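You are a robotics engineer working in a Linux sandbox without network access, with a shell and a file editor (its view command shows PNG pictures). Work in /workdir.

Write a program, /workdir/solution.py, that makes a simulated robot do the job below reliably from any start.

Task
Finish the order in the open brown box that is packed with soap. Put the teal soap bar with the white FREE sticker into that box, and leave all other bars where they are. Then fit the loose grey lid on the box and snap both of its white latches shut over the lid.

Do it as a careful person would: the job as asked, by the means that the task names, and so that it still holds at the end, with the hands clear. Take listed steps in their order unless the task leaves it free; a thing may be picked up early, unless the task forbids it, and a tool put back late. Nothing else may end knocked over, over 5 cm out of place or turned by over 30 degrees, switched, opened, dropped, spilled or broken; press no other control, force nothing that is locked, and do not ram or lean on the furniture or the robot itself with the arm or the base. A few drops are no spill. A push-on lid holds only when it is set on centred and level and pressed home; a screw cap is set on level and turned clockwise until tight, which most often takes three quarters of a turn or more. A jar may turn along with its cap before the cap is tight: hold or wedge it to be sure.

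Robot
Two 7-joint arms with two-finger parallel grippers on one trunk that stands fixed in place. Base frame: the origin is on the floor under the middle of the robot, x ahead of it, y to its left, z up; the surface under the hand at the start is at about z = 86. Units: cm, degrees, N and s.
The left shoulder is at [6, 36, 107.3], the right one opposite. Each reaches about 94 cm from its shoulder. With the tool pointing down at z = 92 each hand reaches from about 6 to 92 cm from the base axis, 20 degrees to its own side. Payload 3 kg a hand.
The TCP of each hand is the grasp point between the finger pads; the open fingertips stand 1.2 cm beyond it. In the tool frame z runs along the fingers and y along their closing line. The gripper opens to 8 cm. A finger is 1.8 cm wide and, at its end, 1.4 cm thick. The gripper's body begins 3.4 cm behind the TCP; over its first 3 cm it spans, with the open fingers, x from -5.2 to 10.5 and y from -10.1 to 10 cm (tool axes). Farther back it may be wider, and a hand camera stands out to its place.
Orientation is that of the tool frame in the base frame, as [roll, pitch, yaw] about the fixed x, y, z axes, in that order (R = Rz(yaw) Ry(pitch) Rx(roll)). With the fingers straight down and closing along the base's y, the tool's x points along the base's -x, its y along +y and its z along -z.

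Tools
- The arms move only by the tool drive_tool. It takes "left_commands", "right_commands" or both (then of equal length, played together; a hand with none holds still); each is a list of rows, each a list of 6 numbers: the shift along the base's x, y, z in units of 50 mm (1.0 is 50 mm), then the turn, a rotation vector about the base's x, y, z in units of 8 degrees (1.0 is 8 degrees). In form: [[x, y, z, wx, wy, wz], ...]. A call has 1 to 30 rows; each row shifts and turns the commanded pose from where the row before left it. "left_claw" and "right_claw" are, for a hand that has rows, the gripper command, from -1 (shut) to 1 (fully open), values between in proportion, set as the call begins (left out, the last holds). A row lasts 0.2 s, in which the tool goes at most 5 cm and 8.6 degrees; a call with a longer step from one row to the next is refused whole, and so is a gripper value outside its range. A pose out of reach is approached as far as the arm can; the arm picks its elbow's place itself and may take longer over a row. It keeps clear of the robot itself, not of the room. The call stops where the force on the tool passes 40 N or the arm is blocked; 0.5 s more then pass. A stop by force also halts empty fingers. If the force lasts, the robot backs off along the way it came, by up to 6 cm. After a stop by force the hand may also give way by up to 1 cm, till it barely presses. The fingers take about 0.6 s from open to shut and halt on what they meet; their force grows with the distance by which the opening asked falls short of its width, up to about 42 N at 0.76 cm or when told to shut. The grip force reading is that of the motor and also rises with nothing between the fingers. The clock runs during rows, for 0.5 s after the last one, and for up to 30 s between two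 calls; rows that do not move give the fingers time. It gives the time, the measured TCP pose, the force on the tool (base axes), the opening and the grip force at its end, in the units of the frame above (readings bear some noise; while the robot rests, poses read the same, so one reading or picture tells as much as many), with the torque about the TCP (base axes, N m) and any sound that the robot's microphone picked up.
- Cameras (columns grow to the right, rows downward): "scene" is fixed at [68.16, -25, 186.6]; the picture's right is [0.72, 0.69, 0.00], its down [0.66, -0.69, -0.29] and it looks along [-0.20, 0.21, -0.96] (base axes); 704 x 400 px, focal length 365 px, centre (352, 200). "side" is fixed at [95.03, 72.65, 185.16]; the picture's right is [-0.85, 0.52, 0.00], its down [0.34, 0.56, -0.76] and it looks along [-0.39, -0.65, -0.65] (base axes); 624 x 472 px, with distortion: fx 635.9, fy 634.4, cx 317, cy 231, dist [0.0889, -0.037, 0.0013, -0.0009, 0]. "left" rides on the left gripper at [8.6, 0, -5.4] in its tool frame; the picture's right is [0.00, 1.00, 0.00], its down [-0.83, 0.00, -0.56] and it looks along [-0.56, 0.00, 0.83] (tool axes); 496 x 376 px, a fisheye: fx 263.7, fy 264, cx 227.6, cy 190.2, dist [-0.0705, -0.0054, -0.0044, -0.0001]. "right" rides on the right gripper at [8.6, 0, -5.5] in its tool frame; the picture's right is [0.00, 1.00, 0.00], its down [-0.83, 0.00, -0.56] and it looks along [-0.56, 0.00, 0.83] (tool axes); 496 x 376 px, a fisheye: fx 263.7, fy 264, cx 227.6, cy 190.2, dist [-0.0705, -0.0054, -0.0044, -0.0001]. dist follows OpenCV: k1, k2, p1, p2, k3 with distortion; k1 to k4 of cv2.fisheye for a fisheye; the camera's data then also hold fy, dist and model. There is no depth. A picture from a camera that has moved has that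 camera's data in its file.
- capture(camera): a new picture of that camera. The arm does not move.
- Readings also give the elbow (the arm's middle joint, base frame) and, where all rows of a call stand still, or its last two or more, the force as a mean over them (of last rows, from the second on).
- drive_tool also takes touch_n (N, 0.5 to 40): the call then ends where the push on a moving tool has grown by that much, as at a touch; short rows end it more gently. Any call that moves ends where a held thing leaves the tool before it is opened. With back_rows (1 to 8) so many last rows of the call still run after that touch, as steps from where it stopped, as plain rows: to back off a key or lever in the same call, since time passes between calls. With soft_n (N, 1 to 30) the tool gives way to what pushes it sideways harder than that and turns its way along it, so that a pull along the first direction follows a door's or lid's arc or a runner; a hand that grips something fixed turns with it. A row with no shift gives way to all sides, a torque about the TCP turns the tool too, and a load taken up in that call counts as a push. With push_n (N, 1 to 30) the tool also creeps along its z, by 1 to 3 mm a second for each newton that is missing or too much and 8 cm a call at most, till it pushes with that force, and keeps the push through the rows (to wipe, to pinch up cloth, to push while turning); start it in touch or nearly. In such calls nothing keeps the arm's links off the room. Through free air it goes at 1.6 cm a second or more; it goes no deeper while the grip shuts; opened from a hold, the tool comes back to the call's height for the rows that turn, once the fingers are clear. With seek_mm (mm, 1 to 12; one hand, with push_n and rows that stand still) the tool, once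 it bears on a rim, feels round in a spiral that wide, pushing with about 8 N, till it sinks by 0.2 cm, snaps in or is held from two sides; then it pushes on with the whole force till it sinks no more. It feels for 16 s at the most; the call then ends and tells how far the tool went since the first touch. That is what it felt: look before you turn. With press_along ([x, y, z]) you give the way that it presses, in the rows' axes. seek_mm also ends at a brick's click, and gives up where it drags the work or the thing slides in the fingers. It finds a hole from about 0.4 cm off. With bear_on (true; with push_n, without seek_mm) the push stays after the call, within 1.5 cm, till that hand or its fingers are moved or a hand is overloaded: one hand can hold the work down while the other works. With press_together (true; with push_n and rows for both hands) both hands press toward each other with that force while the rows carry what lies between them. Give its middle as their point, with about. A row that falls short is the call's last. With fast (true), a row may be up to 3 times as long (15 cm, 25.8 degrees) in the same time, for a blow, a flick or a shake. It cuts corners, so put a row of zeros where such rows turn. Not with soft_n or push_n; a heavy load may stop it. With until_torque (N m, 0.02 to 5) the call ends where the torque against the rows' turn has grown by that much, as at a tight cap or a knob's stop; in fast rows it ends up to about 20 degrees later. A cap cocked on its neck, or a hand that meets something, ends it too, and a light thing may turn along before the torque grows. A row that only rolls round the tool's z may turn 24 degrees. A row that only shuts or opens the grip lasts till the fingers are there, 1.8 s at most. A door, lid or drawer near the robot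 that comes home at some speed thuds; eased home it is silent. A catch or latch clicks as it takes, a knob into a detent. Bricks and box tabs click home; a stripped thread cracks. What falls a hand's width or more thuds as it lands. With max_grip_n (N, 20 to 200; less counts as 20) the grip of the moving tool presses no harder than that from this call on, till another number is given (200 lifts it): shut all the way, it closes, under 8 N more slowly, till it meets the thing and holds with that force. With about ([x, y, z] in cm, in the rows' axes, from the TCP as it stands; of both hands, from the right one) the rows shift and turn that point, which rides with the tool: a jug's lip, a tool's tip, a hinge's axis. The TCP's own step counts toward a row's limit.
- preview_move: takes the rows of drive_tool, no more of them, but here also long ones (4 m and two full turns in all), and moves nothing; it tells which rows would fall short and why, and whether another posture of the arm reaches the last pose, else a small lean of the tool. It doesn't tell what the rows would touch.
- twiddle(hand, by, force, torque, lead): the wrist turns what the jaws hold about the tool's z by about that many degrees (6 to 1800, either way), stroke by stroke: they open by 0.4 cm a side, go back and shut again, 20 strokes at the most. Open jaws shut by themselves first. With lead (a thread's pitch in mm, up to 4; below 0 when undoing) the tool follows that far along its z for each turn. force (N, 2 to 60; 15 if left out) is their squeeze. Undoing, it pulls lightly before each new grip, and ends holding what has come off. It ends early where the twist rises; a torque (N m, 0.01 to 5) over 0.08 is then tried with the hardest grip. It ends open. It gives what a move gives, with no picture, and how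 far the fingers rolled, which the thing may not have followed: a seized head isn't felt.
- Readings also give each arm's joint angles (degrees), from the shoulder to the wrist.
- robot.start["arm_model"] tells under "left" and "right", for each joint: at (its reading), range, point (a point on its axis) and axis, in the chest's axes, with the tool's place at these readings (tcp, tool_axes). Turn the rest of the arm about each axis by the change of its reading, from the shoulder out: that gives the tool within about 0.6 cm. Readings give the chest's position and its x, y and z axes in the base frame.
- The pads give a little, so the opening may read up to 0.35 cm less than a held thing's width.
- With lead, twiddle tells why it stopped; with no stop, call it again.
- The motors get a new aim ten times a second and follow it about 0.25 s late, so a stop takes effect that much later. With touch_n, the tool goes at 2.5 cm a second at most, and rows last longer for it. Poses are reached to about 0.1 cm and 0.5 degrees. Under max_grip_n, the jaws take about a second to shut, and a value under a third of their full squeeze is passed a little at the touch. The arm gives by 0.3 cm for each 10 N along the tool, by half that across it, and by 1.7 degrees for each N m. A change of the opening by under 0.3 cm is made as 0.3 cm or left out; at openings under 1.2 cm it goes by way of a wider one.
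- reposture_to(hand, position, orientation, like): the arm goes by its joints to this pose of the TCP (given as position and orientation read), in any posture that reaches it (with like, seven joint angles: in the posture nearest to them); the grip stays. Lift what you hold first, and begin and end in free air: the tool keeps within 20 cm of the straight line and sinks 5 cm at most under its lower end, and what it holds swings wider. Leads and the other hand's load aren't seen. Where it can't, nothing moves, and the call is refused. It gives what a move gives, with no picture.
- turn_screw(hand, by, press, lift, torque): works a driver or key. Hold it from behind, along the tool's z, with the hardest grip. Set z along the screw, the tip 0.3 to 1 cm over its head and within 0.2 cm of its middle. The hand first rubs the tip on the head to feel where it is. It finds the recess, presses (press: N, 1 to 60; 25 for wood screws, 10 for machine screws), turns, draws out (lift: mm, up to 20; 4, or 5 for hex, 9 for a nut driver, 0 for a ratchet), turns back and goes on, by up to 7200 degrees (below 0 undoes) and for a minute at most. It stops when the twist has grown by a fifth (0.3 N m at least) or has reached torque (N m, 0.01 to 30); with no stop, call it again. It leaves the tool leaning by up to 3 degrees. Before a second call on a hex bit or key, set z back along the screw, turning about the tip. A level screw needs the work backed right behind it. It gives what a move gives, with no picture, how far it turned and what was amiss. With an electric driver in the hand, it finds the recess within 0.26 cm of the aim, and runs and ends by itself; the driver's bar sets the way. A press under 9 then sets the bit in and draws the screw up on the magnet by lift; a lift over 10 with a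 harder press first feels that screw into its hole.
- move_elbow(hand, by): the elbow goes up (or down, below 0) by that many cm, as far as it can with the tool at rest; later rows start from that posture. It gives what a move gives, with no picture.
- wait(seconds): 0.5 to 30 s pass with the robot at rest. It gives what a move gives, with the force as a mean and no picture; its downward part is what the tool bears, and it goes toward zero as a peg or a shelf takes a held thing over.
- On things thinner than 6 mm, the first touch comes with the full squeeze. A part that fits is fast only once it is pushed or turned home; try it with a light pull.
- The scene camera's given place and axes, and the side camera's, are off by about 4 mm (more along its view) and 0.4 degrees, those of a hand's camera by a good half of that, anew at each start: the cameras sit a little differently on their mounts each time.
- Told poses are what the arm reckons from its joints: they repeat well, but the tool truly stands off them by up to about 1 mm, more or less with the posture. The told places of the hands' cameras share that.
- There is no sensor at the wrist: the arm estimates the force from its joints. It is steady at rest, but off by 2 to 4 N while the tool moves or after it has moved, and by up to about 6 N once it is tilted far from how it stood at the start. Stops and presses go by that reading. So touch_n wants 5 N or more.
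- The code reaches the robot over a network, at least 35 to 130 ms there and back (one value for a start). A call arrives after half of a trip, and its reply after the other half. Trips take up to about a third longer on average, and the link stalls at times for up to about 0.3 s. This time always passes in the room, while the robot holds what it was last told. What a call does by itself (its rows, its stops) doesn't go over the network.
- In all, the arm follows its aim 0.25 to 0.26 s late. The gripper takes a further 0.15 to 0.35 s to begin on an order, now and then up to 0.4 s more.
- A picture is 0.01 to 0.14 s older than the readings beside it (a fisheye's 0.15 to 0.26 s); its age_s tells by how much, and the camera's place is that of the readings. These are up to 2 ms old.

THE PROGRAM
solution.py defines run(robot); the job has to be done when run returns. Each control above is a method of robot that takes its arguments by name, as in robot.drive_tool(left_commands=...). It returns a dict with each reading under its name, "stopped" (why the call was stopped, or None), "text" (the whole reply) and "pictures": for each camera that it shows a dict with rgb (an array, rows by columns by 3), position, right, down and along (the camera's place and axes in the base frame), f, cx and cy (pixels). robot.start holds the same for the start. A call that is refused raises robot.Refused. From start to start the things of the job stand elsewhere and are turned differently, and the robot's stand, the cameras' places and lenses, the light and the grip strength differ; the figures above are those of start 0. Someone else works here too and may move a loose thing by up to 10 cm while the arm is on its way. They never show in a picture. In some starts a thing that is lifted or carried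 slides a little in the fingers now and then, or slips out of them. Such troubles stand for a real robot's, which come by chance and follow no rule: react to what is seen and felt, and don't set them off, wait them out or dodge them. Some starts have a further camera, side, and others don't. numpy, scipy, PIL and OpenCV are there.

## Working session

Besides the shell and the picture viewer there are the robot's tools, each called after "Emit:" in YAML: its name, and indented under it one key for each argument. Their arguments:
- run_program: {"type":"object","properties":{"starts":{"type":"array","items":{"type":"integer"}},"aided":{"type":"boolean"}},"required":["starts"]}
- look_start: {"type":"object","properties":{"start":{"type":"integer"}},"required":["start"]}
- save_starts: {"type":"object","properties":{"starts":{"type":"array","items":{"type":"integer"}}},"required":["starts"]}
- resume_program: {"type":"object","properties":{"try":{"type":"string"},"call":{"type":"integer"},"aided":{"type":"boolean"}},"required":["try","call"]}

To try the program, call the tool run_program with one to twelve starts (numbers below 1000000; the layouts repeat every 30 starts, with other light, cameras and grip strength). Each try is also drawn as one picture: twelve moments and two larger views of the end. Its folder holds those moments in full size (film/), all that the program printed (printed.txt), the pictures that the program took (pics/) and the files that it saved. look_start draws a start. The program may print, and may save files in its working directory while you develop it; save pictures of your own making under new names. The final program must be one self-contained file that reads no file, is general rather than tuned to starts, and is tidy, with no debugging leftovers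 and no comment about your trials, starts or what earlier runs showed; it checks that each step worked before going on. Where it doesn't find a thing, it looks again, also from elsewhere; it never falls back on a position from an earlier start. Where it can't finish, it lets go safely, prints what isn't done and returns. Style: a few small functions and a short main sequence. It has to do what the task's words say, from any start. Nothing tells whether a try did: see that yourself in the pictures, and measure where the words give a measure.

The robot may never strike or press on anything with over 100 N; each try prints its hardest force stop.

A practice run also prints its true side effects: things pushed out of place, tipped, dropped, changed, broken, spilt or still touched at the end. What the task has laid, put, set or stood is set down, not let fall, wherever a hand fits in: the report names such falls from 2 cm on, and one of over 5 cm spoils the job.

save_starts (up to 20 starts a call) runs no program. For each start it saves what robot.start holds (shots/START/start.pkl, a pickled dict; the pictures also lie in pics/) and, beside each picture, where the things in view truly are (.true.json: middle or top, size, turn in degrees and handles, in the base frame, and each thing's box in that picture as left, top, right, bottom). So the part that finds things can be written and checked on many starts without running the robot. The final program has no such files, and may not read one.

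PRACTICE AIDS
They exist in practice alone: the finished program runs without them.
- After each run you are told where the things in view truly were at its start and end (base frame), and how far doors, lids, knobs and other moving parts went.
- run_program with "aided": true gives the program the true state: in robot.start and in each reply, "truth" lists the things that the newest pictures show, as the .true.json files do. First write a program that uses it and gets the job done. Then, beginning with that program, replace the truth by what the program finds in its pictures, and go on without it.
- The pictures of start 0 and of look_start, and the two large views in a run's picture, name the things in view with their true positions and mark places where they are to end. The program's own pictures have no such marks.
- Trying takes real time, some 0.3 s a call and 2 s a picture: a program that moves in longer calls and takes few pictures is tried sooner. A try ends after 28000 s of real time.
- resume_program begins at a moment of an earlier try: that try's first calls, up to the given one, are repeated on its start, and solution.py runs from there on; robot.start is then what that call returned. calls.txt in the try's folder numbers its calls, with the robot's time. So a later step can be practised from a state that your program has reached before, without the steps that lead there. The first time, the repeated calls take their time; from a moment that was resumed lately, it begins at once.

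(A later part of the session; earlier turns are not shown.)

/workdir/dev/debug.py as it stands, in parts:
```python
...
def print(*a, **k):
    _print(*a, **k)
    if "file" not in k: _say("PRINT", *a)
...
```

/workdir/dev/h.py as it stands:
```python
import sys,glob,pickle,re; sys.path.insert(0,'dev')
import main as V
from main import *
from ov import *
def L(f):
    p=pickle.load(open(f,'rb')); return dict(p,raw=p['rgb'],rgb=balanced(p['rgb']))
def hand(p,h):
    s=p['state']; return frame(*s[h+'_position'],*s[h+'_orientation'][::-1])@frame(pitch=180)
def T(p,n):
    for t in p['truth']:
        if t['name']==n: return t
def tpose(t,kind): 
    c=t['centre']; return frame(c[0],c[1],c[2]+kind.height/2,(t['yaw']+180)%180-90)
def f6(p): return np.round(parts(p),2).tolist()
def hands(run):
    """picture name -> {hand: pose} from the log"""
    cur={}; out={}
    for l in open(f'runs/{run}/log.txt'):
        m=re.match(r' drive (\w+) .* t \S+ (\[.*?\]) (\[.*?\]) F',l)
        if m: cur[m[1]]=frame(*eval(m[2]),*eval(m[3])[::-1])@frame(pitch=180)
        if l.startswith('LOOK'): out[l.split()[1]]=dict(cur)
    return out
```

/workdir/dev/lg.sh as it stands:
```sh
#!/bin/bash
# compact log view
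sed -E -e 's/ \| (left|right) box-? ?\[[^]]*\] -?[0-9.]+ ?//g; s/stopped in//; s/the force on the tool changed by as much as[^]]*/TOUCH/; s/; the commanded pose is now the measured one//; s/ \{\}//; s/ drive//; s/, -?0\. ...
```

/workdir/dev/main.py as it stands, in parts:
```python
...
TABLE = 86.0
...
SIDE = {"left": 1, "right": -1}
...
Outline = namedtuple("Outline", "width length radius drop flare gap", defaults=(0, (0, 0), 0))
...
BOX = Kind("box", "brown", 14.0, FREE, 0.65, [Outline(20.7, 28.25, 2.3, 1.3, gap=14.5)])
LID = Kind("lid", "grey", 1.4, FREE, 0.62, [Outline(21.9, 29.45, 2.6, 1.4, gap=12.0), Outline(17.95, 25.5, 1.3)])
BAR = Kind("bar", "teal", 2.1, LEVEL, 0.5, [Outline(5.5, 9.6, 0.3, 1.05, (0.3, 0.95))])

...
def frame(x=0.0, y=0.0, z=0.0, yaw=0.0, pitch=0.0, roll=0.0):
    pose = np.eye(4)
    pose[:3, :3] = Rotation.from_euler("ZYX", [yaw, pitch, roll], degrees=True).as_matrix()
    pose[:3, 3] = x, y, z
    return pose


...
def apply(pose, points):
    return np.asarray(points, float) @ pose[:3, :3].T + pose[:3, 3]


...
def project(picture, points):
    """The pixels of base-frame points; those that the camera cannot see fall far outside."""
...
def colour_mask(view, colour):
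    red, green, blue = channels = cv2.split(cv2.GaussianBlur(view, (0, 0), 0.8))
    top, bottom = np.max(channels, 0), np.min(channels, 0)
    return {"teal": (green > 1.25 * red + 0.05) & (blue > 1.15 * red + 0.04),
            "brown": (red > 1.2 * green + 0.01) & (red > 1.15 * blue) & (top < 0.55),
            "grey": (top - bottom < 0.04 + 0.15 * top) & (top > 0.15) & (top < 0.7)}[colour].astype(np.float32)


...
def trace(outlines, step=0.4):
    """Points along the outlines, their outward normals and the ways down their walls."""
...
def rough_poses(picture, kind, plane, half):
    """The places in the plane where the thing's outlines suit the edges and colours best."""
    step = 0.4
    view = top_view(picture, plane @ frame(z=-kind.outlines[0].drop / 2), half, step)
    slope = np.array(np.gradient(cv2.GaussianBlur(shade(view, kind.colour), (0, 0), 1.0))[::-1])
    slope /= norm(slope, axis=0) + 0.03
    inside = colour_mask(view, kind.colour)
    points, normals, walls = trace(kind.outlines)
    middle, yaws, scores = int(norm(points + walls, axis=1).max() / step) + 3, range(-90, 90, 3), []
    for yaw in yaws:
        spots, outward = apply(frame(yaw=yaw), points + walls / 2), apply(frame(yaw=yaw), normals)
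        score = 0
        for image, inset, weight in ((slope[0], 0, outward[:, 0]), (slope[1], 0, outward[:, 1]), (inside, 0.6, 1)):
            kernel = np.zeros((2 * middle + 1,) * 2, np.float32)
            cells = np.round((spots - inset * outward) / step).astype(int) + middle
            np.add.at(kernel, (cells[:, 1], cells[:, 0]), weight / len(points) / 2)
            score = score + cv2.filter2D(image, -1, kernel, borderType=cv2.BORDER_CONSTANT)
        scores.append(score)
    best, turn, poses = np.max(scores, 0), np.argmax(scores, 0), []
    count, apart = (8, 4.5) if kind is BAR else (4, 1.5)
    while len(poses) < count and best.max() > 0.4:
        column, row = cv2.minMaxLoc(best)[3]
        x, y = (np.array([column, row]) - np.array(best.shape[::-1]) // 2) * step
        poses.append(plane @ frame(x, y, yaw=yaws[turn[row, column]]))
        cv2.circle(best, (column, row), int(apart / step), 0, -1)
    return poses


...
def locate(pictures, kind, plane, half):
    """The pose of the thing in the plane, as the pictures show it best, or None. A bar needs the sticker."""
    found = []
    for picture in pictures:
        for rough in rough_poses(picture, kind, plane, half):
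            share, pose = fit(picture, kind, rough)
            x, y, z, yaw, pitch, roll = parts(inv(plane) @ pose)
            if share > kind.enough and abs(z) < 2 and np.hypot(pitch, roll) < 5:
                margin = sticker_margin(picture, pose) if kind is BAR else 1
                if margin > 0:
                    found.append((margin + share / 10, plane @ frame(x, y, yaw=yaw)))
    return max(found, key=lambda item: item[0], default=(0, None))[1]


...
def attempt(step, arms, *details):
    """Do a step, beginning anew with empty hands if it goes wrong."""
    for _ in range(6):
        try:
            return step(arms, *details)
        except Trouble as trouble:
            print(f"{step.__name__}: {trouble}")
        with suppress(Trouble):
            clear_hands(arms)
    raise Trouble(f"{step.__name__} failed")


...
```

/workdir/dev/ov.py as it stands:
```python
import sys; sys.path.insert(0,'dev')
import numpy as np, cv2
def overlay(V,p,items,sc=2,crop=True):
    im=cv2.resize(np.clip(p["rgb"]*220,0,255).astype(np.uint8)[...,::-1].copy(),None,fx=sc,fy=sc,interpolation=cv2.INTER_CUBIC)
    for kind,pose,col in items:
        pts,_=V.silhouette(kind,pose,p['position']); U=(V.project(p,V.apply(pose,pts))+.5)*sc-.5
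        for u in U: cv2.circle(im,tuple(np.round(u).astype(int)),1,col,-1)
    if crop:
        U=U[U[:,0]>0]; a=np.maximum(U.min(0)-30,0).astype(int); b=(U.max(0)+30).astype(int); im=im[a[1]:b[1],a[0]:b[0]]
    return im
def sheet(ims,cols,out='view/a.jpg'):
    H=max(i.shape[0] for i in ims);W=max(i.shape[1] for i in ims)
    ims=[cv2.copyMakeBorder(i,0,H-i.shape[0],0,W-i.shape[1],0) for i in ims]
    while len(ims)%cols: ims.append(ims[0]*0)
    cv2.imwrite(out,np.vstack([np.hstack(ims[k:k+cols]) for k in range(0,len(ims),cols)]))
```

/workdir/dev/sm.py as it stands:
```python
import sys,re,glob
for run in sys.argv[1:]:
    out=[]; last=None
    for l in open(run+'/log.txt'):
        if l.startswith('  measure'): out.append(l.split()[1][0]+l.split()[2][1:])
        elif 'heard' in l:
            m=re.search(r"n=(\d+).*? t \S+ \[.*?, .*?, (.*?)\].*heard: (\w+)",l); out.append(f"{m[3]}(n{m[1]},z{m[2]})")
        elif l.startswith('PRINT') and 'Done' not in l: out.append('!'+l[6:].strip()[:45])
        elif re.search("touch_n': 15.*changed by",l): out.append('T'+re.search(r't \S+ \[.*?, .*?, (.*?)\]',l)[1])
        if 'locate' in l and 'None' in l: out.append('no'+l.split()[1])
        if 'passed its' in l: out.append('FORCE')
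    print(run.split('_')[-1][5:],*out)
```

```bash
cd /workdir && python3 - <<'E'
s=open('dev/main.py').read()
def rep(a,b):
    global s
    assert s.count(a)==1,a
    s=s.replace(a,b)
rep("inside = colour_mask(view, kind.colour)","inside = cv2.morphologyEx(colour_mask(view, kind.colour), cv2.MORPH_CLOSE, np.ones((5, 5)))")
rep("for rough in rough_poses(picture, kind, plane, half):","for rough in [plane] + rough_poses(picture, kind, plane, half):")
rep("margin + share / 10","margin + share / 2")
rep("Outline(5.5, 9.6, 0.3, 1.05, (0.3, 0.95))","Outline(5.5, 8.4, 0.3, 1.2, (0.3, 1.5))")
rep("points + walls / 2","points + walls")
rep("    for _ in range(6):\n        try:","    for _ in range(8):\n        try:")
open('dev/main.py','w').write(s)
E
grep -H "left the tool" runs/*/log.txt | sed -E 's/el \[[^]]*\]//; s/F \[[^]]*\]//; s/runs.//; s/.log.txt//' | cut -c1-220; ls -d runs/* | wc -l
```

```text
010_start32: drive left n=9 {} t 34.5 [64.61, 21.71, 103.81] [-179.8, -0.3, 85.6]  op 0.0  ['heard: thud', 'stopped in row 8 (left hand): the held thing left the tool; the commanded pose is now the measured one']
010_start32:PRINT pack_bar: the left hand did not get there (stopped in row 8 (left hand): the held thing left the tool; the commanded pose is now the measured one)
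010_start39: drive left n=13 {} t 176.3 [60.18, 17.71, 103.33] [180.0, -0.2, 103.3]  op 0.0  ['heard: thud', 'stopped in row 11 (left hand): the held thing left the tool; the commanded pose is now the measured one']
010_start39:PRINT pack_bar: the left hand did not get there (stopped in row 11 (left hand): the held thing left the tool; the commanded pose is now the measured one)
010_start42: drive left n=23 {'touch_n': 6} t 70.3 [61.17, -3.46, 98.5] [179.9, 0.0, 92.1]  op 1.08  ['stopped in row 12 (left hand): the held thing left the tool; the commanded pose is now the measured one']
010_start47: drive left n=7 {} t 32.7 [69.64, 19.48, 105.03] [179.8, 0.1, 92.3]  op 1.06  ['heard: thud', 'stopped in row 7 (left hand): the held thing left the tool; the commanded pose is now the measured one']
010_start47:PRINT pack_bar: the left hand did not get there (stopped in row 7 (left hand): the held thing left the tool; the commanded pose is now the measured one)
011_start60: drive left n=9 {} t 58.1 [48.4, 16.79, 96.02] [-179.8, 0.1, 31.2]  op 3.02  ['stopped in row 1 (left hand): the held thing left the tool; the commanded pose is now the measured one']
012_start76: drive left n=4 {} t 49.7 [38.7, 26.85, 95.95] [-179.8, -0.2, 127.8]  op 3.84  ['stopped in row 4 (left hand): the held thing left the tool; the commanded pose is now the measured one']
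014_start1: drive left n=4 {} t 38.9 [50.73, 42.24, 95.97] [179.9, 0.2, 136.8]  op 2.76  ['stopped in row 4 (left hand): the held thing left the tool; the commanded pose is now the measured one']
014_start2: drive left n=9 {} t 42.3 [61.4, 28.77, 100.03] [-179.9, -0.4, 60.8]  op 0.0  ['heard: thud', 'stopped in row 5 (left hand): the held thing left the tool; the commanded pose is now the measured one']
016_start47: drive left n=7 {} t 57.9 [73.78, 24.43, 99.64] [-179.7, 0.0, 118.8]  op 0.0  ['heard: thud', 'stopped in row 4 (left hand): the held thing left the tool; the commanded pose is now the measured one']
016_start60: drive left n=9 {} t 60.0 [57.8, 15.55, 100.87] [-179.9, -0.1, 65.4]  op 3.91  ['heard: thud', 'stopped in row 6 (left hand): the held thing left the tool; the commanded pose is now the measured one']
017_start101: drive left n=8 {} t 59.9 [59.8, 24.23, 100.3] [-179.8, 0.3, 83.8]  op 4.94  ['stopped in row 5 (left hand): the held thing left the tool; the commanded pose is now the measured one']
017_start128: drive left n=4 {} t 54.2 [51.89, 34.14, 95.48] [179.9, 0.1, 79.2]  op 5.05  ['stopped in row 4 (left hand): the held thing left the tool; the commanded pose is now the measured one']
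017_start128: drive left n=10 {} t 118.5 [54.91, 28.23, 98.39] [179.8, -0.1, 84.4]  op 5.05  ['heard: thud', 'stopped in row 4 (left hand): the held thing left the tool; the commanded pose is now the measured one']
017_start128: drive left n=4 {} t 180.3 [53.92, 31.72, 95.12] [-179.6, 0.0, 82.8]  op 0.0  ['stopped in row 4 (left hand): the held thing left the tool; the commanded pose is now the measured one']
67
```

```bash
cd /workdir && cat > /tmp/t10.py <<'E'
import sys; sys.path.insert(0,'dev')
from h import *
import multiprocessing as mp
cv2.setNumThreads(1)
def job(f):
    p=L(f); h=f.split('_')[-1][:-4]; out=[]
    if h=='scene': return out
    for name,kind in (('box lid',LID),('storage box',BOX)):
        t=T(p,name); lid=T(p,'box lid')
        if not t or (lid and lid['centre'][2]>87): continue
        tp=tpose(t,kind)
        pts=project(p,apply(tp,trace(kind.outlines[:1])[0]))
        if np.mean((pts[:,0]>5)&(pts[:,0]<490)&(pts[:,1]>5)&(pts[:,1]<370))<0.8: continue
        q=locate([p],kind,frame(60,5,TABLE+kind.height),(45,55))
        out.append((name,h,f,None if q is None else round(float(norm((q-tp)[:2,3])),2)))
    return out
fs=[f for f in sorted(glob.glob('runs/01[26]_*/*.pkl')) if int(f.split('/')[-1].split('_')[0])<20]
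with mp.Pool() as P: R=sum(P.map(job,fs,4),[])
for n in ('box lid','storage box'):
  for h in SIDE:
    e=[r[3] for r in R if r[:2]==(n,h)]; print(n,h,len(e),'none',sum(x is None for x in e),'far',[x for x in e if x and x>1.3])
E
OMP_NUM_THREADS=1 python3 /tmp/t10.py; cat dev/main.py dev/debug.py > solution.py
```

```text
box lid left 66 none 0 far [1.4]
box lid right 43 none 0 far []
storage box left 103 none 5 far [1.43, 1.85, 1.91]
storage box right 93 none 0 far []
```

Emit:
run_program:
  starts: [115,203,214,225,236,247,258,269,180,192]

```text
start 115: the program ran to its end; ended at 246 s after 120 calls; force stops 0; side effects: none; picture: runs/018_start115/film.png
truly, at the start (base frame, cm): stickered soap bar middle [48.3, 31.5, 87.0], turned 149.0 degrees; storage box middle [68.7, -8.3, 93.0], turned -88.0 degrees; left box-one latch middle [68.1, 6.6, 98.2], turned to 170.0 degrees (shut 0.0, open 170.0); right box-one latch middle [69.2, -23.1, 98.2], turned to 170.0 degrees (shut 0.0, open 170.0); soap bar middle [66.2, -2.4, 93.6], turned -88.0 degrees; soap bar middle [65.5, -2.5, 91.5], turned -88.0 degrees; soap bar middle [73.4, -2.0, 93.7], turned -89.0 degrees; soap bar middle [65.1, -2.6, 89.4], turned -88.0 degrees; soap bar middle [73.0, -2.2, 91.6], turned -89.0 degrees; soap bar middle [64.8, -2.6, 87.3], turned -88.0 degrees; soap bar middle [72.6, -2.2, 89.5], turned -90.0 degrees; soap bar middle [66.6, -13.9, 93.6], turned -87.0 degrees; soap bar middle [72.2, -2.3, 87.4], turned -89.0 degrees; soap bar middle [66.0, -14.1, 91.5], turned -88.0 degrees; soap bar middle [83.8, 14.7, 87.0], turned -89.0 degrees; box lid middle [44.0, -5.0, 86.7], turned -90.0 degrees
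truly, at the end (base frame, cm): stickered soap bar middle [66.0, -3.4, 95.7], turned 92.0 degrees; storage box middle [68.7, -8.2, 93.0], turned -88.0 degrees; left box-one latch middle [68.1, 5.6, 100.1], turned to -0.0 degrees (shut 0.0, open 170.0); right box-one latch middle [69.2, -22.0, 100.1], turned to -0.0 degrees (shut 0.0, open 170.0); box lid middle [68.7, -8.2, 99.6], turned -88.0 degrees; soap bar middle [66.5, -13.9, 93.6], turned -87.0 degrees; soap bar middle [66.2, -2.3, 93.6], turned -88.0 degrees; soap bar middle [73.8, -13.7, 93.6], turned -87.0 degrees; soap bar middle [73.4, -2.0, 93.6], turned -89.0 degrees; soap bar middle [65.9, -14.1, 91.5], turned -88.0 degrees; soap bar middle [65.5, -2.5, 91.5], turned -88.0 degrees; soap bar middle [73.4, -13.9, 91.5], turned -87.0 degrees; soap bar middle [73.0, -2.1, 91.5], turned -89.0 degrees; soap bar middle [65.5, -14.1, 89.4], turned -88.0 degrees; soap bar middle [65.1, -2.5, 89.4], turned -88.0 degrees; soap bar middle [73.0, -13.9, 89.4], turned -87.0 degrees
truly, parts that move: left box-one latch turns from 0 (shut) to 170 (open) degrees: 170 at the start, -0 to 170 on the way, -0 at the end; right box-one latch turns from 0 (shut) to 170 (open) degrees: 170 at the start, -0 to 170 on the way, -0 at the end
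pack_bar: what the left hand held slipped out
Done.

start 203: the program ran to its end; ended at 306 s after 150 calls; force stops 0; side effects: none; picture: runs/018_start203/film.png
truly, at the start (base frame, cm): stickered soap bar middle [39.5, 28.4, 87.0], turned 130.0 degrees; storage box middle [68.7, -13.3, 93.0], turned -88.0 degrees; left box-one latch middle [68.1, 1.6, 98.2], turned to 170.0 degrees (shut 0.0, open 170.0); right box-one latch middle [69.2, -28.1, 98.2], turned to 170.0 degrees (shut 0.0, open 170.0); soap bar middle [66.6, -18.9, 93.6], turned -87.0 degrees; soap bar middle [66.0, -19.1, 91.5], turned -88.0 degrees; soap bar middle [73.8, -18.7, 93.7], turned -86.0 degrees; soap bar middle [73.5, -18.9, 91.6], turned -87.0 degrees; soap bar middle [65.6, -19.2, 89.4], turned -88.0 degrees; soap bar middle [66.2, -7.4, 93.6], turned -88.0 degrees; soap bar middle [73.1, -19.0, 89.5], turned -87.0 degrees; soap bar middle [65.2, -19.2, 87.3], turned -88.0 degrees; soap bar middle [65.5, -7.5, 91.5], turned -88.0 degrees; soap bar middle [73.4, -7.0, 93.7], turned -89.0 degrees
truly, at the end (base frame, cm): stickered soap bar middle [66.0, -8.3, 95.7], turned 92.0 degrees; storage box middle [68.7, -13.3, 93.0], turned -88.0 degrees; left box-one latch middle [68.1, 0.5, 100.1], turned to -0.0 degrees (shut 0.0, open 170.0); right box-one latch middle [69.2, -27.1, 100.1], turned to -0.0 degrees (shut 0.0, open 170.0); box lid middle [68.7, -13.3, 99.6], turned -88.0 degrees; soap bar middle [66.2, -7.4, 93.6], turned -88.0 degrees; soap bar middle [66.6, -19.0, 93.6], turned -87.0 degrees; soap bar middle [73.4, -7.0, 93.6], turned -89.0 degrees; soap bar middle [73.8, -18.7, 93.6], turned -87.0 degrees; soap bar middle [66.0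, -19.1, 91.5], turned -88.0 degrees; soap bar middle [73.4, -18.9, 91.5], turned -87.0 degrees; soap bar middle [83.8, 9.7, 87.0], turned -89.0 degrees
truly, parts that move: left box-one latch turns from 0 (shut) to 170 (open) degrees: 170 at the start, -0 to 170 on the way, -0 at the end; right box-one latch turns from 0 (shut) to 170 (open) degrees: 170 at the start, -0 to 170 on the way, -0 at the end
pack_bar: what the left hand held slipped out
pack_bar: what the left hand held slipped out
Done.

start 214: the program ran to its end; ended at 178 s after 92 calls; force stops 0; side effects: none; picture: runs/018_start214/film.png
truly, at the start (base frame, cm): stickered soap bar middle [59.4, 32.0, 87.0], turned -178.0 degrees; storage box middle [73.7, -13.2, 93.0], turned -88.0 degrees; left box-one latch middle [73.1, 1.6, 98.2], turned to 170.0 degrees (shut 0.0, open 170.0); right box-one latch middle [74.2, -28.1, 98.2], turned to 170.0 degrees (shut 0.0, open 170.0); soap bar middle [71.2, -7.3, 93.6], turned -88.0 degrees; soap bar middle [71.6, -18.9, 93.6], turned -87.0 degrees
truly, at the end (base frame, cm): stickered soap bar middle [71.0, -8.0, 95.7], turned 92.0 degrees; storage box middle [73.7, -13.1, 93.0], turned -88.0 degrees; left box-one latch middle [73.2, 0.7, 100.1], turned to -0.0 degrees (shut 0.0, open 170.0); right box-one latch middle [74.2, -26.9, 100.1], turned to -0.0 degrees (shut 0.0, open 170.0); box lid middle [73.7, -13.1, 99.6], turned -88.0 degrees; soap bar middle [71.6, -18.8, 93.6], turned -87.0 degrees; soap bar middle [71.2, -7.2, 93.6], turned -88.0 degrees; soap bar middle [78.4, -6.9, 93.6], turned -89.0 degrees; soap bar middle [78.8, -18.6, 93.6], turned -87.0 degrees; soap bar middle [71.0, -19.0,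 91.5], turned -88.0 degrees; soap bar middle [70.5, -7.4, 91.5], turned -88.0 degrees; soap bar middle [78.4, -18.8, 91.5], turned -87.0 degrees; soap bar middle [78.0, -7.1, 91.5], turned -88.0 degrees; soap bar middle [78.0, -18.8, 89.4], turned -87.0 degrees; soap bar middle [77.6, -7.1, 89.4], turned -89.0 degrees; soap bar middle [77.5, -18.8, 87.3], turned -87.0 degrees
truly, parts that move: left box-one latch turns from 0 (shut) to 170 (open) degrees: 170 at the start, -0 to 170 on the way, -0 at the end; right box-one latch turns from 0 (shut) to 170 (open) degrees: 170 at the start, -0 to 170 on the way, -0 at the end
Done.

start 225: the program ran to its end; ended at 184 s after 93 calls; force stops 0; side effects: none; picture: runs/018_start225/film.png
truly, at the start (base frame, cm): stickered soap bar middle [36.7, 26.4, 87.0], turned -93.0 degrees; storage box middle [68.7, -8.2, 93.0], turned -88.0 degrees; left box-one latch middle [68.1, 6.6, 98.2], turned to 170.0 degrees (shut 0.0, open 170.0); right box-one latch middle [69.2, -23.1, 98.2], turned to 170.0 degrees (shut 0.0, open 170.0); soap bar middle [66.6, -13.9, 93.6], turned -87.0 degrees; soap bar middle [66.2, -2.3, 93.6], turned -88.0 degrees; soap bar middle [66.0, -14.1, 91.5], turned -88.0 degrees; soap bar middle [65.5, -2.5, 91.5], turned -88.0 degrees; soap bar middle [65.6, -14.2, 89.4], turned -88.0 degrees; soap bar middle [73.4, -2.0, 93.7], turned -89.0 degrees; soap bar middle [73.9, -13.7, 93.7], turned -86.0 degrees; soap bar middle [65.1, -2.6, 89.4], turned -88.0 degrees; soap bar middle [65.2, -14.2, 87.3], turned -88.0 degrees; soap bar middle [73.0, -2.2, 91.6], turned -89.0 degrees; soap bar middle [73.5, -13.9, 91.6], turned -87.0 degrees; soap bar middle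 [64.8, -2.6, 87.3], turned -88.0 degrees
truly, at the end (base frame, cm): stickered soap bar middle [66.4, -13.7, 95.7], turned -88.0 degrees; storage box middle [68.7, -8.3, 93.0], turned -88.0 degrees; left box-one latch middle [68.1, 5.5, 100.1], turned to -0.0 degrees (shut 0.0, open 170.0); right box-one latch middle [69.2, -22.2, 100.1], turned to -0.0 degrees (shut 0.0, open 170.0); box lid middle [68.7, -8.3, 99.6], turned -87.0 degrees; soap bar middle [66.2, -2.4, 93.6], turned -88.0 degrees; soap bar middle [66.6, -14.0, 93.6], turned -87.0 degrees; soap bar middle [73.3, -2.1, 93.6], turned -89.0 degrees; soap bar middle [73.8, -13.9, 93.6], turned -87.0 degrees; soap bar middle [65.5, -2.6, 91.5], turned -88.0 degrees; soap bar middle [72.9, -2.2, 91.5], turned -88.0 degrees; soap bar middle [65.1, -2.7, 89.4], turned -88.0 degrees; soap bar middle [65.6, -14.3, 89.4], turned -88.0 degrees; soap bar middle [64.8, -2.7, 87.3], turned -88.0 degrees; soap bar middle [65.2, -14.3, 87.3], turned -88.0 degrees; soap bar middle [83.8, 14.7, 87.0], turned -89.0 degrees
truly, parts that move: left box-one latch turns from 0 (shut) to 170 (open) degrees: 170 at the start, -0 to 170 on the way, -0 at the end; right box-one latch turns from 0 (shut) to 170 (open) degrees: 170 at the start, -0 to 170 on the way, -0 at the end; right box-two latch turns from 0 (shut) to 170 (open) degrees: -0 at the start, -0 to -0 on the way, -0 at the end
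Done.

start 236: the program ran to its end; ended at 188 s after 92 calls; force stops 0; side effects: none; picture: runs/018_start236/film.png
truly, at the start (base frame, cm): stickered soap bar middle [51.0, 43.8, 87.0], turned -115.0 degrees; storage box middle [73.7, -8.2, 93.0], turned -88.0 degrees; left box-one latch middle [73.1, 6.6, 98.2], turned to 170.0 degrees (shut 0.0, open 170.0); right box-one latch middle [74.2, -23.1, 98.2], turned to 170.0 degrees (shut 0.0, open 170.0); soap bar middle [71.2, -2.3, 93.6], turned -88.0 degrees; soap bar middle [70.5, -2.5, 91.5], turned -88.0 degrees; soap bar middle [78.4, -2.0, 93.7], turned -89.0 degrees; soap bar middle [70.1, -2.6, 89.4], turned -88.0 degrees; soap bar middle [78.0, -2.2, 91.6], turned -89.0 degrees; soap bar middle [69.8, -2.6, 87.3], turned -88.0 degrees; soap bar middle [77.6, -2.2, 89.5], turned -90.0 degrees; soap bar middle [71.6, -13.9, 93.6], turned -87.0 degrees
truly, at the end (base frame, cm): stickered soap bar middle [71.3, -3.5, 95.7], turned -88.0 degrees; storage box middle [73.7, -8.2, 93.0], turned -88.0 degrees; left box-one latch middle [73.2, 5.6, 100.1], turned to -0.0 degrees (shut 0.0, open 170.0); right box-one latch middle [74.2, -22.0, 100.1], turned to -0.0 degrees (shut 0.0, open 170.0); box lid middle [73.7, -8.2, 99.6], turned -87.0 degrees; soap bar middle [71.6, -13.9, 93.6], turned -87.0 degrees; soap bar middle [71.2, -2.3, 93.6], turned -88.0 degrees; soap bar middle [78.8, -13.7, 93.6], turned -87.0 degrees; soap bar middle [78.4, -2.0, 93.6], turned -89.0 degrees; soap bar middle [71.0, -14.0, 91.5], turned -88.0 degrees; soap bar middle [70.5, -2.4, 91.5], turned -88.0 degrees; soap bar middle [78.4, -13.8, 91.5], turned -87.0 degrees; soap bar middle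 [78.0, -2.1, 91.5], turned -88.0 degrees; soap bar middle [78.0, -13.9, 89.4], turned -87.0 degrees; soap bar middle [77.6, -2.2, 89.4], turned -89.0 degrees; soap bar middle [77.6, -13.8, 87.3], turned -87.0 degrees
truly, parts that move: left box-one latch turns from 0 (shut) to 170 (open) degrees: 170 at the start, -0 to 170 on the way, -0 at the end; right box-one latch turns from 0 (shut) to 170 (open) degrees: 170 at the start, -0 to 170 on the way, -0 at the end
Done.

start 247: the program ran to its end; ended at 294 s after 154 calls; force stops 0; side effects: none; picture: runs/018_start247/film.png
truly, at the start (base frame, cm): stickered soap bar middle [46.5, 18.4, 87.0], turned -17.0 degrees; storage box middle [63.7, -13.3, 93.0], turned -88.0 degrees; left box-one latch middle [63.1, 1.6, 98.2], turned to 170.0 degrees (shut 0.0, open 170.0); right box-one latch middle [64.2, -28.1, 98.2], turned to 170.0 degrees (shut 0.0, open 170.0); soap bar middle [61.6, -18.9, 93.6], turned -87.0 degrees; soap bar middle [61.0, -19.1, 91.5], turned -88.0 degrees; soap bar middle [68.8, -18.7, 93.7], turned -86.0 degrees; soap bar middle [60.6, -19.2, 89.4], turned -88.0 degrees; soap bar middle [68.5, -18.9, 91.6], turned -87.0 degrees; soap bar middle [68.1, -19.0, 89.5], turned -87.0 degrees; soap bar middle [61.2, -7.4, 93.6], turned -88.0 degrees; soap bar middle [60.2, -19.2, 87.3], turned -88.0 degrees; soap bar middle [60.5, -7.5, 91.5], turned -88.0 degrees; soap bar middle [67.6, -18.9, 87.4], turned -86.0 degrees; soap bar middle [68.4, -7.0, 93.7], turned -89.0 degrees; soap bar middle [60.1, -7.6, 89.4], turned -88.0 degrees
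truly, at the end (base frame, cm): stickered soap bar middle [61.0, -8.6, 95.7], turned -88.0 degrees; storage box middle [63.7, -13.3, 93.0], turned -88.0 degrees; left box-one latch middle [63.2, 0.5, 100.1], turned to -0.0 degrees (shut 0.0, open 170.0); right box-one latch middle [64.2, -27.1, 100.1], turned to -0.0 degrees (shut 0.0, open 170.0); box lid middle [63.7, -13.3, 99.6], turned -88.0 degrees; soap bar middle [61.2, -7.4, 93.6], turned -88.0 degrees; soap bar middle [61.6, -19.0, 93.6], turned -87.0 degrees; soap bar middle [68.4, -7.1, 93.6], turned -89.0 degrees; soap bar middle [68.8, -18.8, 93.6], turned -87.0 degrees; soap bar middle [60.5, -7.6, 91.5], turned -88.0 degrees; soap bar middle [61.0, -19.2, 91.5], turned -88.0 degrees; soap bar middle [68.0, -7.2, 91.5], turned -88.0 degrees; soap bar middle [68.4, -18.9, 91.5], turned -87.0 degrees; soap bar middle [60.1, -7.6, 89.4], turned -88.0 degrees; soap bar middle [60.6, -19.2, 89.4], turned -88.0 degrees; soap bar middle [67.6, -7.3, 89.4], turned -89.0 degrees
truly, parts that move: left box-one latch turns from 0 (shut) to 170 (open) degrees: 170 at the start, -0 to 170 on the way, -0 at the end; right box-one latch turns from 0 (shut) to 170 (open) degrees: 170 at the start, -0 to 170 on the way, -0 at the end
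pack_bar: what the left hand held slipped out
pack_bar: what the left hand held slipped out
Done.

start 258: the program ran to its end; ended at 188 s after 97 calls; force stops 0; side effects: none; picture: runs/018_start258/film.png
truly, at the start (base frame, cm): stickered soap bar middle [47.6, 30.2, 87.0], turned -124.0 degrees; storage box middle [73.7, -3.3, 93.0], turned -88.0 degrees; left box-one latch middle [73.1, 11.6, 98.2], turned to 170.0 degrees (shut 0.0, open 170.0); right box-one latch middle [74.2, -18.1, 98.2], turned to 170.0 degrees (shut 0.0, open 170.0); soap bar middle [71.6, -9.0, 93.6], turned -87.0 degrees; soap bar middle [71.0, -9.1, 91.5], turned -88.0 degrees; soap bar middle [71.2, 2.6, 93.6], turned -88.0 degrees; soap bar middle [70.6, -9.2, 89.4], turned -88.0 degrees
truly, at the end (base frame, cm): stickered soap bar middle [71.0, 1.6, 95.7], turned -88.0 degrees; storage box middle [73.7, -3.2, 93.0], turned -88.0 degrees; left box-one latch middle [73.2, 10.6, 100.1], turned to -0.0 degrees (shut 0.0, open 170.0); right box-one latch middle [74.2, -17.0, 100.1], turned to -0.0 degrees (shut 0.0, open 170.0); box lid middle [73.7, -3.2, 99.6], turned -88.0 degrees; soap bar middle [71.3, 2.7, 93.6], turned -88.0 degrees; soap bar middle [71.6, -8.9, 93.6], turned -87.0 degrees; soap bar middle [78.4, 3.1, 93.6], turned -89.0 degrees; soap bar middle [78.8, -8.6, 93.6], turned -87.0 degrees; soap bar middle [70.6, -9.1, 89.4], turned -88.0 degrees; soap bar middle [70.2, 2.5, 89.4], turned -88.0 degrees; soap bar middle [70.2, -9.1, 87.3], turned -88.0 degrees; soap bar middle [88.8, 19.7, 87.0], turned -89.0 degrees
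truly, parts that move: left box-one latch turns from 0 (shut) to 170 (open) degrees: 170 at the start, -0 to 170 on the way, -0 at the end; right box-one latch turns from 0 (shut) to 170 (open) degrees: 170 at the start, -0 to 170 on the way, -0 at the end
Done.

start 269: the program ran to its end; ended at 176 s after 91 calls; force stops 0; side effects: none; picture: runs/018_start269/film.png
truly, at the start (base frame, cm): stickered soap bar middle [48.8, 21.5, 87.0], turned -98.0 degrees; storage box middle [68.7, -8.3, 93.0], turned -88.0 degrees; left box-one latch middle [68.1, 6.6, 98.2], turned to 170.0 degrees (shut 0.0, open 170.0); right box-one latch middle [69.2, -23.1, 98.2], turned to 170.0 degrees (shut 0.0, open 170.0); soap bar middle [66.6, -13.9, 93.6], turned -87.0 degrees; soap bar middle [66.0, -14.1, 91.5], turned -88.0 degrees; soap bar middle [73.9, -13.7, 93.7], turned -86.0 degrees; soap bar middle [65.6, -14.2, 89.4], turned -88.0 degrees; soap bar middle [73.5, -13.9, 91.6], turned -87.0 degrees; soap bar middle [66.2, -2.4, 93.6], turned -88.0 degrees; soap bar middle [65.2, -14.2, 87.3], turned -88.0 degrees; soap bar middle [73.1, -14.0, 89.5], turned -87.0 degrees; soap bar middle [65.5, -2.5, 91.5], turned -88.0 degrees; soap bar middle [73.4, -2.0, 93.7], turned -89.0 degrees; soap bar middle [72.6, -13.9, 87.4], turned -86.0 degrees; soap bar middle [65.1, -2.6, 89.4], turned -88.0 degrees
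truly, at the end (base frame, cm): stickered soap bar middle [66.0, -3.1, 95.7], turned -88.0 degrees; storage box middle [68.7, -8.3, 93.0], turned -88.0 degrees; left box-one latch middle [68.1, 5.5, 100.1], turned to -0.0 degrees (shut 0.0, open 170.0); right box-one latch middle [69.2, -22.1, 100.1], turned to -0.0 degrees (shut 0.0, open 170.0); box lid middle [68.7, -8.3, 99.6], turned -88.0 degrees; soap bar middle [66.2, -2.4, 93.6], turned -88.0 degrees; soap bar middle [66.6, -14.0, 93.6], turned -87.0 degrees; soap bar middle [73.4, -2.0, 93.6], turned -89.0 degrees; soap bar middle [73.8, -13.8, 93.6], turned -87.0 degrees; soap bar middle [66.0, -14.1, 91.5], turned -88.0 degrees; soap bar middle [65.5, -2.6, 91.5], turned -88.0 degrees; soap bar middle [73.4, -13.9, 91.5], turned -87.0 degrees; soap bar middle [73.0, -2.2, 91.5], turned -88.0 degrees; soap bar middle [65.6, -14.2, 89.4], turned -88.0 degrees; soap bar middle [65.1, -2.6, 89.4], turned -88.0 degrees; soap bar middle [73.0, -14.0, 89.4], turned -87.0 degrees
truly, parts that move: left box-one latch turns from 0 (shut) to 170 (open) degrees: 170 at the start, -0 to 170 on the way, -0 at the end; right box-one latch turns from 0 (shut) to 170 (open) degrees: 170 at the start, -0 to 170 on the way, -0 at the end
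Done.

start 180: the program ran to its end; ended at 178 s after 91 calls; force stops 0; side effects: none; picture: runs/018_start180/film.png
truly, at the start (base frame, cm): stickered soap bar middle [47.8, 16.0, 87.0], turned 30.0 degrees; storage box middle [68.7, -13.3, 93.0], turned -88.0 degrees; left box-one latch middle [68.1, 1.6, 98.2], turned to 170.0 degrees (shut 0.0, open 170.0); right box-one latch middle [69.2, -28.1, 98.2], turned to 170.0 degrees (shut 0.0, open 170.0); soap bar middle [66.6, -18.9, 93.6], turned -87.0 degrees; soap bar middle [66.0, -19.1, 91.5], turned -88.0 degrees; soap bar middle [65.6, -19.2, 89.4], turned -88.0 degrees; box lid middle [44.0, -10.0, 86.7], turned -90.0 degrees; soap bar middle [66.2, -7.4, 93.6], turned -88.0 degrees; soap bar middle [73.8, -18.7, 93.7], turned -86.0 degrees; soap bar middle [65.5, -7.5, 91.5], turned -88.0 degrees; soap bar middle [65.2, -19.2, 87.3], turned -88.0 degrees; soap bar middle [73.5, -18.9, 91.6], turned -87.0 degrees
truly, at the end (base frame, cm): stickered soap bar middle [65.8, -8.4, 95.7], turned 92.0 degrees; storage box middle [68.7, -13.3, 93.0], turned -88.0 degrees; left box-one latch middle [68.1, 0.5, 100.1], turned to -0.0 degrees (shut 0.0, open 170.0); right box-one latch middle [69.2, -27.1, 100.1], turned to -0.0 degrees (shut 0.0, open 170.0); box lid middle [68.7, -13.3, 99.6], turned -88.0 degrees; soap bar middle [66.2, -7.4, 93.6], turned -88.0 degrees; soap bar middle [66.6, -19.0, 93.6], turned -87.0 degrees; soap bar middle [73.4, -7.1, 93.6], turned -89.0 degrees; soap bar middle [73.8, -18.8, 93.6], turned -87.0 degrees; soap bar middle [66.0, -19.2, 91.5], turned -88.0 degrees; soap bar middle [73.4, -18.9, 91.5], turned -87.0 degrees; soap bar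 middle [65.1, -7.6, 89.4], turned -88.0 degrees; soap bar middle [65.6, -19.2, 89.4], turned -88.0 degrees; soap bar middle [64.8, -7.7, 87.3], turned -88.0 degrees; soap bar middle [65.2, -19.2, 87.3], turned -88.0 degrees; soap bar middle [83.8, 9.7, 87.0], turned -89.0 degrees
truly, parts that move: left box-one latch turns from 0 (shut) to 170 (open) degrees: 170 at the start, -0 to 170 on the way, -0 at the end; right box-one latch turns from 0 (shut) to 170 (open) degrees: 170 at the start, -0 to 170 on the way, -0 at the end
Done.

start 192: the program ran to its end; ended at 181 s after 91 calls; force stops 0; side effects: none; picture: runs/018_start192/film.png
truly, at the start (base frame, cm): stickered soap bar middle [31.8, 16.5, 87.0], turned -25.0 degrees; storage box middle [63.7, -8.2, 93.0], turned -88.0 degrees; left box-one latch middle [63.1, 6.6, 98.2], turned to 170.0 degrees (shut 0.0, open 170.0); right box-one latch middle [64.2, -23.1, 98.2], turned to 170.0 degrees (shut 0.0, open 170.0); soap bar middle [61.6, -13.9, 93.6], turned -87.0 degrees; soap bar middle [61.2, -2.3, 93.6], turned -88.0 degrees; soap bar middle [61.0, -14.1, 91.5], turned -88.0 degrees; soap bar middle [60.5, -2.5, 91.5], turned -88.0 degrees; soap bar middle [68.4, -2.0, 93.7], turned -89.0 degrees; soap bar middle [68.9, -13.7, 93.7], turned -86.0 degrees; soap bar middle [60.1, -2.6, 89.4], turned -88.0 degrees; soap bar middle [60.6, -14.2, 89.4], turned -88.0 degrees; soap bar middle [68.0, -2.2, 91.6], turned -89.0 degrees; soap bar middle [68.5, -13.9, 91.6], turned -87.0 degrees; soap bar middle [59.8, -2.6, 87.3], turned -88.0 degrees; soap bar middle [60.2, -14.2, 87.3], turned -88.0 degrees
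truly, at the end (base frame, cm): stickered soap bar middle [61.0, -4.3, 95.7], turned -88.0 degrees; storage box middle [63.7, -8.5, 93.0], turned -88.0 degrees; left box-one latch middle [63.1, 5.3, 100.1], turned to -0.0 degrees (shut 0.0, open 170.0); right box-one latch middle [64.3, -22.3, 100.1], turned to -0.0 degrees (shut 0.0, open 170.0); box lid middle [63.7, -8.5, 99.6], turned -88.0 degrees; soap bar middle [61.2, -2.6, 93.6], turned -87.0 degrees; soap bar middle [61.6, -14.2, 93.6], turned -87.0 degrees; soap bar middle [68.4, -2.2, 93.6], turned -89.0 degrees; soap bar middle [68.9, -14.0, 93.6], turned -87.0 degrees; soap bar middle [60.5, -2.8, 91.5], turned -88.0 degrees; soap bar middle [61.0, -14.4, 91.5], turned -88.0 degrees; soap bar middle [68.5, -14.1, 91.5], turned -87.0 degrees; soap bar middle [60.1, -2.8, 89.4], turned -88.0 degrees; soap bar middle [60.6, -14.4, 89.4], turned -88.0 degrees; soap bar middle [59.8, -2.9, 87.3], turned -88.0 degrees; soap bar middle [60.2, -14.4, 87.3], turned -88.0 degrees
truly, parts that move: left box-one latch turns from 0 (shut) to 170 (open) degrees: 170 at the start, -0 to 170 on the way, -0 at the end; right box-one latch turns from 0 (shut) to 170 (open) degrees: 170 at the start, -0 to 170 on the way, -0 at the end
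Done.
```

```bash
cd /workdir && python3 dev/sm.py runs/018_*; grep -H "left the tool" runs/018*/log.txt | sed -E 's/el \[[^]]*\]//; s/F \[[^]]*\]//; s/runs.//; s/.log.txt//' | cut -c1-160; bash dev/lg.sh runs/018_start225/log.txt | cut -c1-150 | sed -n 18,50p
```

```text
115 thud(n10,z104.97) !pack_bar: what the left hand held slipped out b.00 l.79 l.74 snap(n9,z101.06) l.00 click(n11,z102.2) click(n7,z102.34)
180 b.00 l.74 l.75 snap(n9,z100.87) l.96 click(n7,z102.38) click(n11,z102.13)
192 b.00 l.76 l.77 snap(n9,z100.79) l.00 click(n7,z102.41) click(n10,z102.15)
203 !pack_bar: what the left hand held slipped out thud(n10,z105.08) !pack_bar: what the left hand held slipped out b.00 l.80 l.77 snap(n9,z100.84) l.00 click(n7,z102.4) click(n11,z102.12)
214 b.00 l.77 l.73 snap(n9,z100.74) l.00 click(n11,z102.1) click(n7,z102.33)
225 b.00 l.79 l.74 snap(n9,z101.17) l.00 click(n11,z102.11) click(n7,z102.37)
236 b.00 l.81 l.76 snap(n9,z100.84) l.00 click(n10,z102.06) click(n7,z102.35)
247 nobar !pack_bar: what the left hand held slipped out thud(n10,z98.81) !pack_bar: what the left hand held slipped out b.00 l.71 l.74 snap(n9,z100.74) l.00 click(n7,z102.36) click(n11,z102.07)
258 b.00 l.76 l.77 l.74 l.75 snap(n9,z100.86) l.99 click(n11,z102.19) click(n7,z102.43)
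269 b.00 l.75 l.74 snap(n9,z100.78) l.00 click(n11,z102.13) click(n7,z102.38)
018_start115: drive left n=10 {} t 57.5 [65.17, 19.99, 104.97] [179.7, 0.3, 91.8]  op 5.08  ['heard: thud', 'stopped in row 10 (left hand): the held thing left 
018_start115: drive left n=3 {} t 58.0 [65.15, 19.96, 105.7] [179.7, 0.3, 91.9]  op 0.0  ['stopped in row 1 (left hand): the held thing left the tool; the comma
018_start203: drive left n=4 {} t 57.1 [39.64, 28.47, 95.39] [-179.8, -0.2, 129.7]  op 0.0  ['stopped in row 4 (left hand): the held thing left the tool; the co
018_start203: drive left n=10 {} t 121.7 [65.41, 6.88, 105.08] [-179.9, -0.1, 92.1]  op 0.0  ['heard: thud', 'stopped in row 4 (left hand): the held thing left 
018_start247: drive left n=4 {} t 61.6 [38.8, 15.14, 95.14] [-179.9, -0.1, 161.3]  op 0.0  ['stopped in row 4 (left hand): the held thing left the tool; the com
018_start247: drive left n=10 {} t 119.4 [46.54, 14.98, 98.81] [179.7, 0.2, 136.1]  op 5.05  ['heard: thud', 'stopped in row 4 (left hand): the held thing left 
 left n=17 t 22.8 [48.01,24.02,123.04] [179.9,-14.7,179.9] F [-0.7,0.6,0.8] op 8.01 el [7.28,35.69,139.9] 
 right n=18 t 27.2 [47.96,-14.03,122.99] [179.9,-15.3,179.9] F [-0.7,2.0,1.6] op 8.01 el [10.01,-33.29,139.6] 
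LOOK 08_left 
LOOK 09_right 
LOOK 10_scene 
  locate bar [36.06,27.2,88.1,-2.68] (18.4s)
 left n=9 t 36.6 [55.0,54.99,131.04] [-179.8,-0.4,179.9] F [-1.8,-0.1,-0.7] op 8.01 el [12.1,38.89,139.29] 
 right n=1 {'right_claw': 1.0} t 37.5 [47.99,-14.02,123.01] [179.9,-15.2,-180.0] F [-1.7,-1.1,1.4] op 8.01 el [10.01,-33.29,139.6] 
 right n=15 t 41.3 [35.97,27.26,111.0] [-179.9,0.1,-92.6] F [-1.3,0.1,1.3] op 8.01 el [20.1,-18.2,130.69] 
 right n=3 t 42.7 [36.08,27.2,102.04] [-180.0,0.0,-92.8] F [-1.4,0.2,0.8] op 8.01 el [21.29,-17.89,129.7] 
LOOK 11_right 
  locate bar [36.64,26.12,88.1,-2.37] (2.2s)
 right n=3 {'touch_n': 12} t 48.1 [36.63,26.1,92.16] [-180.0,0.0,-92.3] F [-0.3,0.4,0.7] op 8.01 el [23.1,-16.99,127.6] 
LOOK 12_right 
  locate bar [36.63,26.3,88.1,-2.42] (1.6s)
 right n=1 {'touch_n': 12} t 49.9 [36.61,26.27,90.88] [-180.0,0.0,-92.3] F [-1.4,0.4,0.6] op 8.01 el [23.42,-16.61,126.99] 
 right n=9 {'touch_n': 8} t 52.3 [36.6,26.27,87.48] [180.0,-0.1,-92.7] F [-0.8,-0.5,0.9] op 8.01 el [23.99,-15.81,125.61] 
 right n=1 {'right_claw': -1.0} t 54.0 [36.62,26.28,87.52] [180.0,-0.1,-92.7] F [-1.0,-0.3,1.4] op 6.09 el [23.9,-15.8,125.6] 
 right n=4 t 55.5 [36.67,26.3,95.47] [180.0,-0.1,-92.8] F [0.1,1.3,-1.3] op 6.09 el [22.41,-17.5,128.62] 
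 right n=13 t 58.7 [64.81,19.12,104.99] [-172.5,6.4,-87.2] F [-0.9,1.1,-1.9] op 6.07 el [29.59,-18.3,121.31] 
 right n=14 t 62.3 [66.38,-13.81,104.97] [179.8,0.1,-87.4] F [-2.2,0.9,-1.3] op 6.07 el [23.8,-33.79,134.59] 
 right n=30 {'touch_n': 6} t 69.0 [66.37,-13.75,96.7] [-179.9,0.4,-87.8] F [-0.1,-0.2,-0.2] op 6.07 el [26.2,-33.89,132.9] [" row 30 (right hand): TOU
 right n=1 {'right_claw': 0.9175} t 70.2 [66.37,-13.74,96.69] [-179.9,0.4,-87.8] F [-0.3,-0.1,-0.8] op 7.67 el [26.2,-33.89,132.9] 
 right n=3 t 71.5 [66.39,-13.79,104.7] [-179.9,0.5,-87.8] F [-0.2,0.4,1.0] op 7.67 el [23.8,-33.8,134.59] 
 right n=2 t 72.5 [66.25,-13.73,112.1] [-179.7,-0.2,-87.7] F [-1.1,-0.2,0.4] op 7.67 el [22.4,-33.48,135.41] 
LOOK 13_left 
  bar_in_box False 0.24 (0.4s)
LOOK 14_right 
  bar_in_box True 0.24 (0.2s)
 right n=16 t 77.1 [47.99,-14.1,122.85] [180.0,-15.2,180.0] F [-1.8,0.2,1.7] op 7.67 el [9.69,-32.6,139.59] 
 left n=9 t 79.6 [47.89,23.97,122.93] [179.8,-14.9,-179.8] F [1.1,0.1,0.6] op 8.01 el [7.2,35.52,139.9] 
LOOK 15_left 
LOOK 16_right 
```

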